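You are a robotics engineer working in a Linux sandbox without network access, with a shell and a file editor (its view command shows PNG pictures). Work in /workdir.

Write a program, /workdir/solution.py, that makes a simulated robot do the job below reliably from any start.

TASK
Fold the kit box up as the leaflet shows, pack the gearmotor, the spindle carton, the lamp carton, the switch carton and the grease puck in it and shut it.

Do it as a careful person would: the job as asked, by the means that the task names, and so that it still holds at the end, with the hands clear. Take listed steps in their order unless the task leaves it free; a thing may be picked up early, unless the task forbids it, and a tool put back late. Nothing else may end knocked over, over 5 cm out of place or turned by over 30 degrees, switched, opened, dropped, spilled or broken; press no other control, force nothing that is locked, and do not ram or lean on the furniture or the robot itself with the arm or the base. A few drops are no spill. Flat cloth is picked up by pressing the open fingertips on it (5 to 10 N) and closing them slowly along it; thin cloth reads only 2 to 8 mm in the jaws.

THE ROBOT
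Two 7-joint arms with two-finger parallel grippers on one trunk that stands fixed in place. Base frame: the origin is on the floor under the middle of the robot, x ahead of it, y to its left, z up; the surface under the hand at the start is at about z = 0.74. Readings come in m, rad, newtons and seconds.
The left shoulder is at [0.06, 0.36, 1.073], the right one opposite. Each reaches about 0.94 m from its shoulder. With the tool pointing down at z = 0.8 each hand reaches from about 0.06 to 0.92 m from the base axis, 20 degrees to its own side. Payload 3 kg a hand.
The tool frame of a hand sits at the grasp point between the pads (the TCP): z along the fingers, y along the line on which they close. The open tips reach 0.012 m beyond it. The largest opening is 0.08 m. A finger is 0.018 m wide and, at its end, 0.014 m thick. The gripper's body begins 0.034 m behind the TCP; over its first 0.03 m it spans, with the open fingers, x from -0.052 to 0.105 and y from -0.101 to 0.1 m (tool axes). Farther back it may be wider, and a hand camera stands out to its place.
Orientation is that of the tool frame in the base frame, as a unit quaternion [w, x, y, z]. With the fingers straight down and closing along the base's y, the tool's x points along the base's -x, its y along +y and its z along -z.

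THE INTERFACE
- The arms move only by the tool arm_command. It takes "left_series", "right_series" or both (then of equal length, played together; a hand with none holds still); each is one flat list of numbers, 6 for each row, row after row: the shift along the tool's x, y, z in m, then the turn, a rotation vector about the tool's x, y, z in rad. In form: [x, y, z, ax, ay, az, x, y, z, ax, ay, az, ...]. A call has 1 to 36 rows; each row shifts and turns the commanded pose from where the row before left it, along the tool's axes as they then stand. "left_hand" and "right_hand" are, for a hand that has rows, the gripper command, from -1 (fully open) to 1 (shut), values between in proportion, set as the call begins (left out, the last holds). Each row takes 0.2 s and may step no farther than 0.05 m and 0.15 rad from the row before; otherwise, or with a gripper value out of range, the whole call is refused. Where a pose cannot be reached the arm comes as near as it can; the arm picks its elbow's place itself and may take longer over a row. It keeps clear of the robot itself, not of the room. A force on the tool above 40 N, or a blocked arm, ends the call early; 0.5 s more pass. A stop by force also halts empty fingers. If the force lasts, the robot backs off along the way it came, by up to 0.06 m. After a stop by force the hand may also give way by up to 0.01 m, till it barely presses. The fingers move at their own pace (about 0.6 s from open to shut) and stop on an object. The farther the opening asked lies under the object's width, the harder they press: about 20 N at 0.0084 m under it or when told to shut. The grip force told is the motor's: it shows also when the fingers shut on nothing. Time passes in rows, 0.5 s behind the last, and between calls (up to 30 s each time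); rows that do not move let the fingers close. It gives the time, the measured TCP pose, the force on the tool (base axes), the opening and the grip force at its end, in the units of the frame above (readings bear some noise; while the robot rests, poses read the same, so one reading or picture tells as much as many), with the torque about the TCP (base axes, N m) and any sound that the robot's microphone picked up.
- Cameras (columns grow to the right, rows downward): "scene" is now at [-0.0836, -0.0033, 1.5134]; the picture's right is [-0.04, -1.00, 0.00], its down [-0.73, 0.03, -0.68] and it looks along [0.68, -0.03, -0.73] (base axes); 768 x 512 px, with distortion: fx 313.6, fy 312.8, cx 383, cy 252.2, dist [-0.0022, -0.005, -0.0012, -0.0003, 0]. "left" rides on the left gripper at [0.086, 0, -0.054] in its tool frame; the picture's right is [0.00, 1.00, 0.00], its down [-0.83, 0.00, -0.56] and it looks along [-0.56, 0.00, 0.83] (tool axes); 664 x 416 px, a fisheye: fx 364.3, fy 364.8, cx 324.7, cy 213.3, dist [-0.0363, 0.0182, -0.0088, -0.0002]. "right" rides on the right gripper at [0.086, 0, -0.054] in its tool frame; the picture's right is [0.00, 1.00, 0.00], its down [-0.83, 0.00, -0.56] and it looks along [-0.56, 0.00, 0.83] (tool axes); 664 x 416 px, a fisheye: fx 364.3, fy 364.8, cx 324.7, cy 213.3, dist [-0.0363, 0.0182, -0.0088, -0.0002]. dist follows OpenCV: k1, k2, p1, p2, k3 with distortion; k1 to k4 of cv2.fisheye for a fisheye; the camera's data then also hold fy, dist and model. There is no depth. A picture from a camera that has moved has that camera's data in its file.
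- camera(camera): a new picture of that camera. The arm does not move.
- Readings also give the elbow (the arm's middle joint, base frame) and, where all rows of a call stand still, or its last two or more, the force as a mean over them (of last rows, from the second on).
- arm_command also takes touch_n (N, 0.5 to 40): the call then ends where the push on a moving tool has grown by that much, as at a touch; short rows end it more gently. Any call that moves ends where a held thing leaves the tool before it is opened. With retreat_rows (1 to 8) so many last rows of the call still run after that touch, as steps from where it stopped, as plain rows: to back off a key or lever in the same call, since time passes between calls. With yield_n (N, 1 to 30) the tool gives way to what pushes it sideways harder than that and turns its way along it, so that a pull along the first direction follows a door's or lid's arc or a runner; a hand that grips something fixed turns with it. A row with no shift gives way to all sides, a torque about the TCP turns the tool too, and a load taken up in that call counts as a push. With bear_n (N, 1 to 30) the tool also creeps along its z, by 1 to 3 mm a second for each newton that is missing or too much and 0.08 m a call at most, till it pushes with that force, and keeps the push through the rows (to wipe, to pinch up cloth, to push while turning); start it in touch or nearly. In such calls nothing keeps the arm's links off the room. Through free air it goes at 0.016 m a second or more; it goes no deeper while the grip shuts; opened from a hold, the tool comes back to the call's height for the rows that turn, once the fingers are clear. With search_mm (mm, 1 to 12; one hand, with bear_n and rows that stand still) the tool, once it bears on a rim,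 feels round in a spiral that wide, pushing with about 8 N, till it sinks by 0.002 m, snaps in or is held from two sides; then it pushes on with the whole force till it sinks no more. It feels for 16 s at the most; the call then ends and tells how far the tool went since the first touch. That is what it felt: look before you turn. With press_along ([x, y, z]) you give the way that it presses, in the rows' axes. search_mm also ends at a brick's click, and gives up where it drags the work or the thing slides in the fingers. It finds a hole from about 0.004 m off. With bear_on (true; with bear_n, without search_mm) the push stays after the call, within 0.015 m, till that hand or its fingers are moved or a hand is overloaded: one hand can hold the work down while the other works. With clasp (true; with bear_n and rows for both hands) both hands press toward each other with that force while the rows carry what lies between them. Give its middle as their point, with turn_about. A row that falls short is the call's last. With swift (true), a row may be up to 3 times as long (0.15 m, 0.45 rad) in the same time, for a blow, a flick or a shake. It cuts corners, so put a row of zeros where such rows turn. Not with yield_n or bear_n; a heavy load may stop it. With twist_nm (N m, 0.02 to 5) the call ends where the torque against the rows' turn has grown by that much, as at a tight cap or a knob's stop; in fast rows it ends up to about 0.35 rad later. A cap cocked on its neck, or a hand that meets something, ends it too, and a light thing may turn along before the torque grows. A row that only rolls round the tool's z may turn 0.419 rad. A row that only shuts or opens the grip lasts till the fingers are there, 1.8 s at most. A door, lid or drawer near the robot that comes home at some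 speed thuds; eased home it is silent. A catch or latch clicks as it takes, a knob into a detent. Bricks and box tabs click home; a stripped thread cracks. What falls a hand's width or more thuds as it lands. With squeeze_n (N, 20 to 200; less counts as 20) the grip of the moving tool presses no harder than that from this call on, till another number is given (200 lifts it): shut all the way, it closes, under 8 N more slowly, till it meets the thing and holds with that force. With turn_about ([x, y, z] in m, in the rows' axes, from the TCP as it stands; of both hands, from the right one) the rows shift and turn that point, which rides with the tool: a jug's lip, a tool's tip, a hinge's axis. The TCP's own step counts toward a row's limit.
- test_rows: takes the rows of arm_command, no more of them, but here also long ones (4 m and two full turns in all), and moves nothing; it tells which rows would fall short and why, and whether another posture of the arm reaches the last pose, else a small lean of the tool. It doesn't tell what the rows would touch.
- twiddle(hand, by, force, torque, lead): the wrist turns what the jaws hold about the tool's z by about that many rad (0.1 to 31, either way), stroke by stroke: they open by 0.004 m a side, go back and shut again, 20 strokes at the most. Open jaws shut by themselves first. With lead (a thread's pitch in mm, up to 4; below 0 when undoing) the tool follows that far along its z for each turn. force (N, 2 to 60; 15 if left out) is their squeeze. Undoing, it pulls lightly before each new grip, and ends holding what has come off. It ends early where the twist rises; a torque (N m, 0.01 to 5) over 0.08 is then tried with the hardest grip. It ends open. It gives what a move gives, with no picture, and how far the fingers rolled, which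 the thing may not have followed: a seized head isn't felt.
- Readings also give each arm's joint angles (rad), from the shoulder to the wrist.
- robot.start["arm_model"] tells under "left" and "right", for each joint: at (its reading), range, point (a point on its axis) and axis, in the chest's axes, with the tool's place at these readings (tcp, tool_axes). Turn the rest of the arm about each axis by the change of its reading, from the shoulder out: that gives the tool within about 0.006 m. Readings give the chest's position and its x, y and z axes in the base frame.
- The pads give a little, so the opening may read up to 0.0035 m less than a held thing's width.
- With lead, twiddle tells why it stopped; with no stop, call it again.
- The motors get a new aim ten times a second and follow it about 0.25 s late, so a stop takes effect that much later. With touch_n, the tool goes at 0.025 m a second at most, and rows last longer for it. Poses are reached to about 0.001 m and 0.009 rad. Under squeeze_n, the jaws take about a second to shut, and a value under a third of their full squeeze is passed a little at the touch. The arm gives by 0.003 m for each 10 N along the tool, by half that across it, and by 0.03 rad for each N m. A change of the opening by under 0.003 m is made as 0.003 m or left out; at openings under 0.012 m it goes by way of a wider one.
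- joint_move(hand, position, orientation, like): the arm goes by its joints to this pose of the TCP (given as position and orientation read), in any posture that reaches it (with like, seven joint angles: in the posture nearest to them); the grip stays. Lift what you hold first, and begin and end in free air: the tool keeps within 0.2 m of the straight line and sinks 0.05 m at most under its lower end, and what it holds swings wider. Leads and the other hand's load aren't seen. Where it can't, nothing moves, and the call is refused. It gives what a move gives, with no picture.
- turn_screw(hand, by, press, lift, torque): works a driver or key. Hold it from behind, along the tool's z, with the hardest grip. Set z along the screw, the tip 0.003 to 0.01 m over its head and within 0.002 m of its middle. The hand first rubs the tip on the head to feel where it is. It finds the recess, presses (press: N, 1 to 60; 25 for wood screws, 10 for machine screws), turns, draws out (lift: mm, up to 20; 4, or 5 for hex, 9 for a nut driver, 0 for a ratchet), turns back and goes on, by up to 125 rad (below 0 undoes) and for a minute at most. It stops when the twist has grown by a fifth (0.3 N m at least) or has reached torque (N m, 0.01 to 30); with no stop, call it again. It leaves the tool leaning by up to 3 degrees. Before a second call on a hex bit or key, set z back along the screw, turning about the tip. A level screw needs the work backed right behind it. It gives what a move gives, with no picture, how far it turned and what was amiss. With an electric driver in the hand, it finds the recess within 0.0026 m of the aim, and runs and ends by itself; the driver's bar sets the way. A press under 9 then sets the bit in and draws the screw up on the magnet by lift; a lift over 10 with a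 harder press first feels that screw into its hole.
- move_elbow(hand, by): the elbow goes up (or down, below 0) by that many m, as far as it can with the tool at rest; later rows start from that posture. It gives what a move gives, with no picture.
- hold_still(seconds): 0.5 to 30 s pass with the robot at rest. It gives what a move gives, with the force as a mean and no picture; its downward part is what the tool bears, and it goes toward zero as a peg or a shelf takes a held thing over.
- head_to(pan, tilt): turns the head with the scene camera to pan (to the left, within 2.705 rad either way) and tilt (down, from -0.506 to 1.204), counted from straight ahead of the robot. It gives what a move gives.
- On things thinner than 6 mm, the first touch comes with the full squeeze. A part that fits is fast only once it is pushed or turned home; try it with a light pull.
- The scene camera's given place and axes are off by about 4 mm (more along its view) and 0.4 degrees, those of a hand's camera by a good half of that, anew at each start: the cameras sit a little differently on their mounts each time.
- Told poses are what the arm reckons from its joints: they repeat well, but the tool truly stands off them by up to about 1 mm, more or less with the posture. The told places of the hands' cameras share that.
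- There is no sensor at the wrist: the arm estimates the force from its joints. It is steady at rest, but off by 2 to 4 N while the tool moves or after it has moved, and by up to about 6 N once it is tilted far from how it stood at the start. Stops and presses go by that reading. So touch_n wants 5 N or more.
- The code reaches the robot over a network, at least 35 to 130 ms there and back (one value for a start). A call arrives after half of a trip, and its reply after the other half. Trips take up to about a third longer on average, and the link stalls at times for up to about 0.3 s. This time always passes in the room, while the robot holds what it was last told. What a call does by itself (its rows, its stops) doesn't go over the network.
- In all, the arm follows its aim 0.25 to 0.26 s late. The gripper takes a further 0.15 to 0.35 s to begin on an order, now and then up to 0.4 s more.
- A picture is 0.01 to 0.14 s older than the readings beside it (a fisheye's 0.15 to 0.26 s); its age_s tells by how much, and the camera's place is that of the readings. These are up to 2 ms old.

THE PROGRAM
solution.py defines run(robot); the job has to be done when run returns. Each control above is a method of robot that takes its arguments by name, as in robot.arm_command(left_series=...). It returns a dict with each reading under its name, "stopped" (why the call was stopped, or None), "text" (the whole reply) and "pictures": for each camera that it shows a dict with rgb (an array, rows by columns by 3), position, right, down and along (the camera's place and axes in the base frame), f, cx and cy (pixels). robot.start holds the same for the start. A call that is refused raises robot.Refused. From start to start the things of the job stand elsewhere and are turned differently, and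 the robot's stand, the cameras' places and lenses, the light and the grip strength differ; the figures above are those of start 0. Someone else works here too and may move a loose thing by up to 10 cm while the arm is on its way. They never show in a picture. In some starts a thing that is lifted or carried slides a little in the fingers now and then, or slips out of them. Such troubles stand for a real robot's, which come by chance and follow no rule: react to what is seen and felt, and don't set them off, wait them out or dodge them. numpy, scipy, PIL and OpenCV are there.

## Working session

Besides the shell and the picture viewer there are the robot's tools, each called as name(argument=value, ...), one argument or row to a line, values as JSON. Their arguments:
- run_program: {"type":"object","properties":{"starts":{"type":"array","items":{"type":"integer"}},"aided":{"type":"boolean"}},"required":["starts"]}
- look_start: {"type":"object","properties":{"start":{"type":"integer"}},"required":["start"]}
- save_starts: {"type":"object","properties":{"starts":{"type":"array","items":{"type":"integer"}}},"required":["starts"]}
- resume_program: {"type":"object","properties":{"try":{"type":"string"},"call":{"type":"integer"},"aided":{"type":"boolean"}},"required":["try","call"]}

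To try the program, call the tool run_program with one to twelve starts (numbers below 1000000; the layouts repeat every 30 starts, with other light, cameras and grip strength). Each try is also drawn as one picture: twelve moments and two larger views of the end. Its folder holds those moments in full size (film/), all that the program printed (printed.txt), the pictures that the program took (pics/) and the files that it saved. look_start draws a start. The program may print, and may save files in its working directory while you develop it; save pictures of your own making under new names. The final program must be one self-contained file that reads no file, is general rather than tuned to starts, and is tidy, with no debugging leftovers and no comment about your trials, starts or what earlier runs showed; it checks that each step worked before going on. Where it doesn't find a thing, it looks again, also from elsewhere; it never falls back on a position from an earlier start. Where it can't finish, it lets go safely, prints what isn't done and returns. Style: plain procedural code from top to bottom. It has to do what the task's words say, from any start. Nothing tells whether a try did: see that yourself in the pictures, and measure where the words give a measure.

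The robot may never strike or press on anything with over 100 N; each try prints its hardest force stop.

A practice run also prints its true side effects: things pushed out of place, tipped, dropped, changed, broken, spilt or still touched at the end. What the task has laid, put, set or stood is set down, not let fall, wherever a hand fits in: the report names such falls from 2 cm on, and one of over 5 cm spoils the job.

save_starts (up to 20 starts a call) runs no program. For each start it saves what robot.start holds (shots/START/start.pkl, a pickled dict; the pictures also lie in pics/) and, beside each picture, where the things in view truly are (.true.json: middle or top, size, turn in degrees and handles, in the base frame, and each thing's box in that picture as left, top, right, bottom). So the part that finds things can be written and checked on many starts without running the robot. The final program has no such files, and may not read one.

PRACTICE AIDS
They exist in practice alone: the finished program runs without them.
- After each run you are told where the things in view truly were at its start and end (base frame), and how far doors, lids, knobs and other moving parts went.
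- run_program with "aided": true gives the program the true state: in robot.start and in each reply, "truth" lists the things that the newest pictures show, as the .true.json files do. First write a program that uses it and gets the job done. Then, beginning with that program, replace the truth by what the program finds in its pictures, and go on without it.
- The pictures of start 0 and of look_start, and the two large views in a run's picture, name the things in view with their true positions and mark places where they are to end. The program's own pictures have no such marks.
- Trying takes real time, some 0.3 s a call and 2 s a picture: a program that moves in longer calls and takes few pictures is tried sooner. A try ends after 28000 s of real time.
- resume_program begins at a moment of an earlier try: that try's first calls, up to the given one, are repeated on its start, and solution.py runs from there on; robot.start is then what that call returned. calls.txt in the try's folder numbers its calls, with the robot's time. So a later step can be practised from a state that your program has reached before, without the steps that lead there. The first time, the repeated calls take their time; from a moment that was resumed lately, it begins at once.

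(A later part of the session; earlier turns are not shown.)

```bash
cd /workdir && wc -l src/*.py && cat src/1_head.py
```

```text
  249 src/1_head.py
  296 src/2_see.py
   28 src/3_parts.py
  206 src/4_carry.py
  289 src/5_fold.py
  142 src/6_run.py
   75 src/dev.py
 1285 total
"""Fold the kit box as the leaflet shows, pack the five parts in it and shut it.

Lengths are in mm and angles in degrees. A pose is a pair (position, rotation matrix).

The table frame is the robot's base frame with z counted from the table top. Where the box
lies with its lid toward the robot's right, that frame is mirrored and the hands swap names,
so that the steps always have the lid under the LEFT hand and the front wall under the RIGHT.

The box frame has its origin under the middle of the box's base, y toward the lid and, once
the box is squared up, x away from the robot.
"""
import re

import cv2
import numpy as np
from scipy.spatial.transform import Rotation

LEFT, RIGHT = HANDS = ("left", "right")
OUTWARD = {LEFT: 1, RIGHT: -1}
TABLE_TOP = 740.0
SHOULDER = np.array([60.0, 360.0, 333.0])
UP = np.array([0.0, 0.0, 1.0])
DOWN = np.diag([-1.0, 1.0, -1.0])

OPEN = 80.0
FINGER = 13.5
TIP = np.array([0.0, 0.0, 12.0])
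BOARD = 3.0

state = {}


class Unfinished(Exception):
    """A step that could not be brought about."""


# ---------------------------------------------------------------- geometry

def sin(angle):
    return np.sin(np.radians(angle))


def cos(angle):
    return np.cos(np.radians(angle))


def wrap(angle, period=360.0):
    return (angle + period / 2) % period - period / 2


def heading(angle):
    return np.array([cos(angle), sin(angle), 0.0])


def turn(axis, angle):
    return Rotation.from_rotvec(np.radians(angle) * np.asarray(axis, float)).as_matrix()


def tool(yaw, lean_x=0.0, lean_y=0.0):
    """Fingers down, turned by yaw (0: camera toward the robot), the wrist leaning to +x, +y."""
    return turn([0, 1, 0], lean_x) @ turn([1, 0, 0], -lean_y) @ turn(UP, yaw) @ DOWN


def tip_corner(rotation, direction, opening=0.0):
    """The part of the fingertips, in tool axes, that lies farthest along a direction."""
    corners = np.array([[x, y * (opening / 2 + FINGER), TIP[2]] for x in (-9, 9) for y in (-1, 1)])
    reach = corners @ (rotation.T @ direction)
    return corners[reach > reach.max() - 0.3].mean(0)


def frame_of(place):
    """The frame of something that lies on the table at (x, y, yaw)."""
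    return np.array([place[0], place[1], 0.0]), turn(UP, place[2])


def at(point, rotation, part=(0.0, 0.0, 0.0), place=None):
    """The tool pose that brings a part of the tool to a point given in the box frame."""
    origin, axes = frame_of(state["box"] if place is None else place)
    return origin + axes @ (np.asarray(point, float) - rotation @ np.asarray(part)), axes @ rotation


def where(hand, part=(0.0, 0.0, 0.0)):
    """Where a part of the tool is now, in the box frame."""
    origin, axes = frame_of(state["box"])
    position, rotation = measured(hand)
    return axes.T @ (position + rotation @ np.asarray(part) - origin)


def shifted(pose, shift):
    return pose[0] + np.asarray(shift, float), pose[1]


def between(a, b, share):
    spin = Rotation.from_matrix(a[1].T @ b[1]).as_rotvec()
    return a[0] + (b[0] - a[0]) * share, a[1] @ Rotation.from_rotvec(spin * share).as_matrix()


# ---------------------------------------------------------------- moving the arms

def arm(hand):
    """The robot's own name for a hand."""
    return hand if state["mirror"][1] > 0 else HANDS[1 - HANDS.index(hand)]


def reading(hand, what):
    return state["reply"][f"{arm(hand)}_{what}"]


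def measured(hand):
    mirror = state["mirror"]
    w, x, y, z = reading(hand, "orientation")
    position = np.asarray(reading(hand, "position")) * 1000 * mirror - TABLE_TOP * UP
    return position, Rotation.from_quat([x, y, z, w]).as_matrix() * np.outer(mirror, mirror)


def rows_along(start, path):
    rows = []
    for pose in path:
        rows += list(start[1].T @ (pose[0] - start[0]) / 1000 * state["mirror"])
        spin = Rotation.from_matrix(start[1].T @ pose[1]).as_rotvec()
        rows += list(spin * state["mirror"] * state["mirror"][1])
        start = pose
    return [float(value) for value in rows]


def subdivide(ways, step, spin):
    """Paths of equal length for the hands, through their waypoints, in small enough steps."""
    paths = {hand: [] for hand in ways}
    last = state["aim"]
    for i in range(max(len(way) for way in ways.values())):
        goal = {hand: way[min(i, len(way) - 1)] for hand, way in ways.items()}
        need = [max(np.linalg.norm(goal[hand][0] - last[hand][0]) / step,
                    np.degrees(Rotation.from_matrix(last[hand][1].T @ goal[hand][1]).magnitude()) / spin)
                for hand in ways]
        count = max(1, int(np.ceil(max(need) - 1e-6)))
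        for hand in ways:
            paths[hand] += [between(last[hand], goal[hand], (k + 1) / count) for k in range(count)]
        last = goal
    return paths


def move(goals, openings=None, step=40.0, spin=7.5, retries=3, **options):
    """Take the hands through poses, going on after a brief force peak. True if they got there."""
    ways = {hand: way if isinstance(way, list) else [way] for hand, way in goals.items()}
    options.update({f"{arm(hand)}_hand": float(1 - 2 * opening / OPEN)
                    for hand, opening in (openings or {}).items()})
    paths = subdivide(ways, step, spin)
    while any(paths.values()):
        before = dict(state["aim"])
        series = {f"{arm(hand)}_series": rows_along(before[hand], path[:36]) for hand, path in paths.items()}
        reply = state["reply"] = state["robot"].arm_command(**series, **options)
        state["heard"] += reply["text"]
        if reply["stopped"]:
            state["aim"] = {hand: measured(hand) for hand in HANDS}
            if not retries or "touch_n" in options or "left the tool" in reply["stopped"]:
                return False
            retries -= 1
            row = re.search(r"row (\d+)", reply["stopped"])
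            again = max(0, int(row.group(1)) - 3) if row else 0
            ways = {hand: paths[hand][again:] if hand in paths else [before[hand]] for hand in HANDS}
            paths = subdivide(ways, min(step, 10.0), spin)
        elif "out of reach" in reply["text"]:
            state["aim"].update({hand: measured(hand) for hand in paths})
            return False
        else:
            state["aim"].update({hand: path[:36][-1] for hand, path in paths.items()})
            paths = {hand: path[36:] for hand, path in paths.items()}
    return True


def yaw_of(hand, rotation):
    """The tool's yaw, counted within the range that this hand's wrist covers."""
    middle = -60 * OUTWARD[hand]
    return middle + wrap(np.degrees(np.arctan2(-rotation[0, 1], rotation[1, 1])) - middle)


def travel(goals, height, openings=None, **options):
    """Go up to a height, across and straight down to each hand's pose."""
    ways = {}
    for hand, goal in goals.items():
        start, end = [shifted(pose, max(0.0, height - pose[0][2]) * UP) for pose in (state["aim"][hand], goal)]
        position, rotation = between(start, end, 0.5)
        yaws = yaw_of(hand, start[1]), yaw_of(hand, end[1])
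        if abs(yaws[0] - yaws[1]) > 100:
            rotation = tool(np.mean(yaws))
        apart = [0, 60 * OUTWARD[hand] * (len(goals) - 1), 0]
        ways[hand] = [start, (position + apart, rotation), end, goal]
    return move(ways, openings, **options)


def wait(seconds):
    state["reply"] = state["robot"].hold_still(seconds=seconds)


def straighten_arm(hand):
    """Bring an arm whose elbow has wandered back into an upright plane, the tool staying put."""
    position, rotation = state["aim"][hand]
    mirror = state["mirror"]
    x, y, z, w = Rotation.from_matrix(rotation * np.outer(mirror, mirror)).as_quat().tolist()
    for _ in range(4):
        joints = [float(angle) for angle in reading(hand, "joint angles")]
        if abs(joints[2]) < 0.25:
            return
        try:
            state["reply"] = state["robot"].joint_move(
                hand=arm(hand), position=((position + TABLE_TOP * UP) * mirror / 1000).tolist(), orientation=[w, x, y, z],
                like=[joints[0] + joints[2], joints[1], 0.0, joints[3], 0.0, joints[5], joints[6]])
        except state["robot"].Refused:
            return
        if state["reply"]["stopped"]:
            state["aim"] = {name: measured(name) for name in HANDS}
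            return


def rest_at(poses, height):
    travel(poses, height)
    move(poses, {hand: OPEN for hand in poses})
    for hand in poses:
        straighten_arm(hand)


def parked(hand):
    """High and wide, where the arm hides nothing on the table from the head."""
    return np.array([450.0, 420.0 * OUTWARD[hand], 350.0]), tool(-90 * OUTWARD[hand])


def watching(hand, yaw=None):
    """Over its end of the box, with the camera looking along the box."""
    yaw = -90 * OUTWARD[hand] if yaw is None else yaw
    return at([0, 85 + 255 * OUTWARD[hand], 235], tool(yaw), place=state["station"])


def begin(robot):
    state.clear()
    state.update(robot=robot, reply=robot.start, mirror=np.ones(3), heard="", angles={}, items={},
                 mounts={name: np.zeros(6) for name in HANDS + ("scene",)})
    state["aim"] = {hand: measured(hand) for hand in HANDS}


def take_picture(camera):
    """A picture with its camera's place in the table frame and its axes as columns."""
    name = arm(camera) if camera in HANDS else camera
    picture = dict(state["robot"].camera(camera=name)["pictures"][name], camera=camera)
    picture["origin"] = np.asarray(picture["position"]) * 1000 * state["mirror"] - TABLE_TOP * UP
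    picture["axes"] = (np.array([picture["right"], picture["down"], picture["along"]]) * state["mirror"]).T
    picture["hands"] = {hand: (*measured(hand), reading(hand, "width") * 1000) for hand in HANDS}
    return picture
```

```bash
cd /workdir && cat src/2_see.py src/3_parts.py
```

```text
# ---------------------------------------------------------------- cameras and the plan of the table

CELL = 3.0
PLAN_X, PLAN_Y = np.arange(180, 1260, CELL), np.arange(-930, 930, CELL)
PLAN = np.stack(np.meshgrid(PLAN_X, PLAN_Y, [0.0], indexing="ij"), -1)[:, :, 0]


def project(picture, points, mount=None):
    """Pixels of points in the table frame. The mount is the camera's error of place and axes."""
    mount = state["mounts"][picture["camera"]] if mount is None else mount
    local = ((points - picture["origin"]) @ picture["axes"] + mount[:3]) @ turn(mount[3:], 1.0)
    x, y, z = np.moveaxis(local, -1, 0)
    k = picture["dist"]
    if picture["model"] == "fisheye":
        radius = np.hypot(x, y) + 1e-9
        angle = np.arctan2(radius, z)
        a2 = np.minimum(angle, 1.2) ** 2
        gain = angle * (1 + a2 * (k[0] + a2 * (k[1] + a2 * (k[2] + a2 * k[3])))) / radius
        u, v = x * gain, y * gain
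    else:
        x, y = x / np.maximum(z, 1.0), y / np.maximum(z, 1.0)
        r2 = np.minimum(x * x + y * y, 4.0)
        gain = 1 + r2 * (k[0] + r2 * (k[1] + r2 * k[4]))
        u = x * gain + 2 * k[2] * x * y + k[3] * (r2 + 2 * x * x)
        v = y * gain + 2 * k[3] * x * y + k[2] * (r2 + 2 * y * y)
    return np.stack([u * picture["f"] + picture["cx"], v * picture["fy"] + picture["cy"]], -1)


def sample(image, pixels):
    pixels = pixels.astype(np.float32)
    return cv2.remap(image.astype(np.float32), pixels[..., 0], pixels[..., 1], cv2.INTER_LINEAR)


def in_picture(picture, pixels, margin=4):
    rows, columns = picture["rgb"].shape[:2]
    return ((pixels > margin) & (pixels < np.array([columns, rows]) - 1 - margin)).all(-1)


def cast(picture, points):
    """The spots of the table top that these points hide from a camera."""
    origin = picture["origin"]
    return origin + (points - origin) * origin[2] / np.maximum(origin[2] - points[..., 2:], 5.0)


def cells(points):
    """Column and row in the plan."""
    return (points[..., 1::-1] - [PLAN_Y[0], PLAN_X[0]]) / CELL


def drawn(polygons):
    """The cells of the plan that lie in any of the polygons."""
    mask = np.zeros(PLAN.shape[:2], np.uint8)
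    for polygon in polygons:
        cv2.fillPoly(mask, [np.round(np.clip(cells(polygon), -3000, 3000) * 8).astype(np.int32)], 1, shift=3)
    return mask > 0


def value_at(plan, points):
    column, row = np.moveaxis(np.round(cells(points)).astype(int), -1, 0)
    return plan[np.clip(row, 0, plan.shape[0] - 1), np.clip(column, 0, plan.shape[1] - 1)]


def distance_to(mask):
    return cv2.distanceTransform((~mask).astype(np.uint8), cv2.DIST_L2, 5) * CELL


def block(xs, ys, zs):
    return np.array([[x, y, z] for x in xs for y in ys for z in zs], float)


def hull(points):
    return cv2.convexHull(points[:, :2].astype(np.float32))[:, 0].astype(float)


def lay_out(picture):
    """Add to a picture its view of the plan and the cells that it sees past the hands."""
    pixels = project(picture, PLAN)
    picture["plan"] = sample(picture["rgb"], pixels)
    picture["grey"] = cv2.GaussianBlur(picture["rgb"].astype(np.float32).mean(2), (0, 0), 0.6)
    hidden = []
    for hand, (position, rotation, opening) in picture["hands"].items():
        parts = [block((-14, 14), (side * (opening / 2 - 3), side * (opening / 2 + 30)), (-36, 15)) for side in (-1, 1)]
        if picture["camera"] == "scene":
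            parts += [block((-55, 55), (-105, 105), (-210, -30)), block((0, 115), (-25, 25), (-100, -40))]
        hidden += [hull(cast(picture, part @ rotation.T + position)) for part in parts]
    picture["seen"] = in_picture(picture, pixels) & ~drawn(hidden)
    return picture


def find_table(picture):
    """The table's near edge and its two ends, as the first steps in shade from its middle."""
    shade = np.log(picture["plan"] + 8)
    rise = np.median((shade[4:] - shade[:-4]).mean(2)[:, abs(PLAN_Y) < 550], axis=1)
    near = PLAN_X[2:-2][np.argmax(rise * (PLAN_X[2:-2] < 600))]
    rows = (PLAN_X > near + 40) & (PLAN_X < near + 450)
    change = abs(np.median((shade[:, 6:] - shade[:, :-6])[rows], axis=0)).max(1)
    ends = []
    for side in (-1, 1):
        outward = [i for i in np.argsort(side * PLAN_Y[3:-3]) if side * PLAN_Y[3 + i] > 500]
        ends.append(PLAN_Y[3 + outward[np.argmax(change[outward] > 0.09)]])
    state["edge"] = near
    state["table"] = (PLAN[..., 0] > near) & (PLAN[..., 0] < near + 600) & (PLAN[..., 1] > ends[0]) & (PLAN[..., 1] < ends[1])


def table_colour(picture):
    colours = picture["plan"][picture["seen"] & state["table"]]
    level = colours.mean(1)
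    return np.median(colours[level <= 1.3 * np.percentile(level, 25)], axis=0)


def card_evidence(picture):
    """For each cell from -1 (bare table) to 1 (as light as card); 0 where nothing can be told."""
    lighter = np.log((picture["plan"].mean(2) + 1) / table_colour(picture).mean())
    return np.clip((lighter - 0.4) / 0.25, -1, 1) * picture["seen"]


# ---------------------------------------------------------------- the card: its model and where it is

def across(outline):
    return [(-x, y) for x, y in outline][::-1]


def both_halves(outline):
    return outline + across(outline)


SIDE = [(96.5, -98), (144.5, -98), (144.5, 98), (96.5, 98)]
FRONT_EAR = [(98, -158.5), (132, -158.5), (142.5, -139), (142.5, -98), (98, -98)]
BACK_EAR = [(98, 98), (143, 98), (143, 134), (132, 152.5), (98, 152.5)]
WING = [(92, 154), (105, 161), (116, 171.5), (124, 184), (132, 201), (132, 321), (92, 336)]
INNER_WALL = [(38, -202.5), (39, -205), (69, -205), (70, -202.5), (91, -202.5), (93.3, -156.5)]

# name: the panel it hangs on, a point of that hinge, the heading away from the hinge, flat outline
PANELS = {
    "base": (None, (0, 0), 0, both_halves([(96.5, -101.5), (96.5, 101.5)])),
    "far side": ("base", (96.5, 0), 0, SIDE),
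    "near side": ("base", (-96.5, 0), 180, across(SIDE)),
    "far front ear": ("far side", (0, -98.2), -90, FRONT_EAR),
    "near front ear": ("near side", (0, -98.2), -90, across(FRONT_EAR)),
    "far back ear": ("far side", (0, 98.2), 90, BACK_EAR),
    "near back ear": ("near side", (0, 98.2), 90, across(BACK_EAR)),
    "front wall": ("base", (0, -101.5), -90, both_halves([(96.5, -149.6), (96.5, -101.5)])),
    "wall top": ("front wall", (0, -149.6), -90, both_halves([(93, -156.5), (93, -149.6)])),
    "inner wall": ("wall top", (0, -156.5), -90, both_halves(INNER_WALL)),
    "back wall": ("base", (0, 101.5), 90, both_halves([(96.5, 101.5), (96.5, 149.5)])),
    "lid": ("back wall", (0, 149.5), 90, both_halves([(92, 149.5), (92, 342.5)])),
    "far wing": ("lid", (92, 0), 0, WING),
    "near wing": ("lid", (-92, 0), 180, across(WING)),
    "flap": ("lid", (0, 342.5), 90, both_halves([(88, 342.5), (76, 382.5)])),
}
HINGES = list(PANELS)[1:]


def rim_of(outline):
    """Points round a panel, each with a step along the rim, one outward and one to its face."""
    corners = np.c_[outline, np.full(len(outline), BOARD / 2)]
    rim = []
    for a, b in zip(corners, np.roll(corners, -1, 0)):
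        length = np.linalg.norm(b - a)
        along = (b - a) / length
        for share in np.linspace(0, 1, int(length / 7) + 2)[1:-1]:
            rim.append(a + (b - a) * share + np.array([0 * UP, along, np.cross(along, UP), BOARD / 2 * UP]))
    return np.reshape(rim, (-1, 4, 3))


RIMS = {name: rim_of(panel[3]) for name, panel in PANELS.items()}


def panel_frames(place, angles):
    frames = {"base": frame_of(place)}
    for name in HINGES:
        parent, point, direction, _ = PANELS[name]
        origin, axes = frames[parent]
        pivot = np.array([*point, BOARD / 2])
        bend = turn(heading(direction - 90), angles.get(name, 0.0))
        frames[name] = origin + axes @ (pivot - bend @ pivot), axes @ bend
    return frames


def outlines(place, angles):
    return [np.c_[PANELS[name][3], np.full(len(PANELS[name][3]), BOARD / 2)] @ axes.T + origin
            for name, (origin, axes) in panel_frames(place, angles).items()]


def rims(place, angles):
    return np.concatenate([RIMS[name] @ axes.T + origin for name, (origin, axes) in panel_frames(place, angles).items()])


def search_box(picture):
    """The place of the card, in its present shape, from anywhere on the table."""
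    evidence = card_evidence(picture)[::2, ::2].astype(np.float32)
    middle = PLAN[PLAN.shape[0] // 4 * 2, PLAN.shape[1] // 4 * 2]
    best = (-np.inf, None)
    for yaw in range(-180, 180, 3):
        shape = drawn([cast(picture, outline) for outline in outlines((*middle[:2], yaw), state["angles"])])
        pattern = (shape * 2.0 - (distance_to(shape) < 20))[::2, ::2].astype(np.float32)
        score = cv2.filter2D(evidence, -1, pattern, anchor=(PLAN.shape[1] // 4, PLAN.shape[0] // 4),
                             borderType=cv2.BORDER_CONSTANT) * state["table"][::2, ::2]
        if score.max() > best[0]:
            row, column = np.unravel_index(score.argmax(), score.shape)
            best = score.max(), np.array([PLAN_X[2 * row], PLAN_Y[2 * column], yaw], float)
    return best[1]


def find_edges(picture, place, angles, reach):
    """Match the card's outline with steps from light to dark, up to reach mm from it.

    Gives the numbers of the rim points that should show, which of them did, the picture's
    direction out of the card at each, and where along that direction its middle plane was seen.
    """
    rim = rims(place, angles)
    spots = cast(picture, rim[:, :2])
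    sideways = np.cross(spots[:, 1] - spots[:, 0], UP)
    sideways /= np.linalg.norm(sideways, axis=1, keepdims=True) + 1e-9
    covered = drawn([cast(picture, outline) for outline in outlines(place, angles)]).astype(int)
    side = value_at(covered, spots[:, 0] - 5 * sideways) - value_at(covered, spots[:, 0] + 5 * sideways)
    sideways *= side[:, None]
    free = np.all([value_at(picture["seen"] & ~covered.astype(bool), spots[:, 0] + d * sideways) for d in (5, 10)], axis=0)
    numbers = np.flatnonzero((side != 0) & free & value_at(state["bare"], spots[:, 0]))
    if len(numbers) < 5:
        return numbers, np.zeros(len(numbers), bool), np.zeros((len(numbers), 2)), np.zeros(len(numbers))
    rim, pixels = rim[numbers], project(picture, rim[numbers])
    normal = (pixels[:, 1] - pixels[:, 0]) @ [[0, 1], [-1, 0]]
    normal /= np.linalg.norm(normal, axis=1, keepdims=True) + 1e-9
    scale = ((project(picture, (spots[:, 0] + sideways)[numbers]) - pixels[:, 0]) * normal).sum(1)
    normal *= np.sign(scale)[:, None]
    cut_hidden = ((rim[:, 2] - rim[:, 0]) * (picture["origin"] - rim[:, 0])).sum(1) < 0
    bulge = abs(((pixels[:, 3] - pixels[:, 0]) * normal).sum(1)) * cut_hidden
    steps = np.arange(-30, 30.1, 0.5)
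    profile = sample(picture["grey"], pixels[:, :1] + (steps + bulge[:, None])[..., None] * normal[:, None])
    contrast = np.log((np.roll(profile, 3, 1) + 10) / (np.roll(profile, -3, 1) + 10))
    contrast[abs(steps) > np.clip(reach * abs(scale), 1.5, 24)[:, None]] = 0
    peak = contrast.argmax(1)
    fall = np.maximum(np.roll(profile, 1, 1) - np.roll(profile, -1, 1), 0) ** 2
    fall *= abs(np.arange(len(steps)) - peak[:, None]) <= 5
    offset = (fall * steps).sum(1) / (fall.sum(1) + 1e-6)
    return numbers, contrast.max(1) > 0.2, normal, (pixels[:, 0] * normal).sum(1) + offset


def fit_box(pictures, free=(), reaches=(12, 6, 3), calibrate=False):
    """Fit the box's place, the free hinges and perhaps the cameras' mounts to the pictures.

    Gives the share of the expected outline that was found where the fit puts it.
    """
    cameras = sorted({picture["camera"] for picture in pictures}) if calibrate else []
    values = np.r_[state["box"], [state["angles"].get(name, 0.0) for name in free], np.zeros(len(pictures)),
                   np.ravel([state["mounts"][camera] for camera in cameras])]
    spread = np.r_[30, 30, 10, np.full(len(free), 8.0), np.full(len(pictures), 0.5),
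                   np.ravel([np.array([2.2, 2.2, 2.2, 0.22, 0.22, 0.22]) * (2 if c == "scene" else 1) for c in cameras])]
    expected = values.copy()

    def unpack(values):
        place, angles, glare, mounts = np.split(values, np.cumsum([3, len(free), len(pictures)]))
        return (place, {**state["angles"], **dict(zip(free, angles))}, glare,
                {**state["mounts"], **dict(zip(cameras, mounts.reshape(-1, 6)))})

    def misses(values, edges):
        place, angles, glare, mounts = unpack(values)
        points = rims(place, angles)[:, 0]
        return np.concatenate([
            (project(picture, points[numbers], mounts[picture["camera"]]) * normal).sum(1) + wider - seen
            for picture, wider, (numbers, _, normal, seen) in zip(pictures, glare, edges)])

    for reach in reaches:
        edges = [find_edges(picture, state["box"], state["angles"], reach) for picture in pictures]
        found = np.concatenate([edge[1] for edge in edges])
        for _ in range(3):
            miss = misses(values, edges)
            slopes = np.array([(misses(values + 0.01 * unit, edges) - miss) / 0.01 for unit in np.eye(len(values))])
            weight = 0.5 * found / (1 + (miss / (reach / 4)) ** 2) ** 2
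            values = values - np.linalg.solve((slopes * weight) @ slopes.T + np.diag(spread ** -2.0),
                                              (slopes * weight) @ miss + (values - expected) / spread ** 2)
        state["box"], state["angles"], _, state["mounts"] = unpack(values)
    return (found & (abs(misses(values, edges)) < 1.5)).sum() / max(len(found), 40)


def box_cover(picture):
    """The cells that the card hides from a camera."""
    return drawn([cast(picture, outline) for outline in outlines(state["box"], state["angles"])])


def find_fixtures(picture):
    """The cells under big light things other than the card, such as the leaflet, back from their foot."""
    light = (card_evidence(picture) > 0) & state["table"] & (distance_to(box_cover(picture)) > 8)
    light = cv2.morphologyEx(light.astype(np.uint8), cv2.MORPH_OPEN, np.ones((5, 5)))
    count, labels, stats, _ = cv2.connectedComponentsWithStats(light)
    shapes = []
    for label in 1 + np.flatnonzero(stats[1:, cv2.CC_STAT_AREA] * CELL ** 2 > 15000):
        corners = cv2.approxPolyDP(hull(PLAN[labels == label]).astype(np.float32), 6, True)[:, 0]
        sides = np.roll(corners, -1, 0) - corners
        foot = np.argmin(sides[:, 1] + abs(sides[:, 0]))
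        back = 400 * np.array([-sides[foot, 1], sides[foot, 0]]) / np.linalg.norm(sides[foot])
        shapes.append(corners[foot] + np.array([0 * back, sides[foot], sides[foot] + back, back]))
    state["fixtures"] = drawn(shapes)
    state["bare"] = state["table"] & (PLAN[..., 0] < PLAN[state["fixtures"]][:, 0].min(initial=np.inf) - 5)

# ---------------------------------------------------------------- the parts: where they are

# name: length, width and height; hue; height of the grip; place in the box (x, y, yaw)
PARTS = {
    "gearmotor": ((66, 50, 33), 73, 17, (-37, 46, 90)),
    "spindle carton": ((54, 54, 34), -120, 24, (39, 53, 90)),
    "lamp carton": ((68, 32, 32), 79, 22, (49, -42, 90)),
    "switch carton": ((54, 34, 22), 32, 19, (-51, -40, 0)),
    "grease puck": ((42, 42, 30), 172, 20, (4, -36, 0)),
}


def solid(name, place, size):
    """Points whose hull is the part."""
    length, width, height = size
    points = block((-length / 2, length / 2), (-width / 2, width / 2), (0, height))
    if "carton" not in name:
        ring = np.array([heading(angle) * width / 2 for angle in range(0, 360, 15)])
        points = np.r_[ring, ring + height * UP]
    if name == "gearmotor":
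        points = np.r_[ring, ring + 20 * UP, block((-33, 33), (-4.5, 4.5), (18, 20)), [height * UP]]
    origin, axes = frame_of(place)
    return points @ axes.T + origin


def find_part(name, picture):
    return False
```

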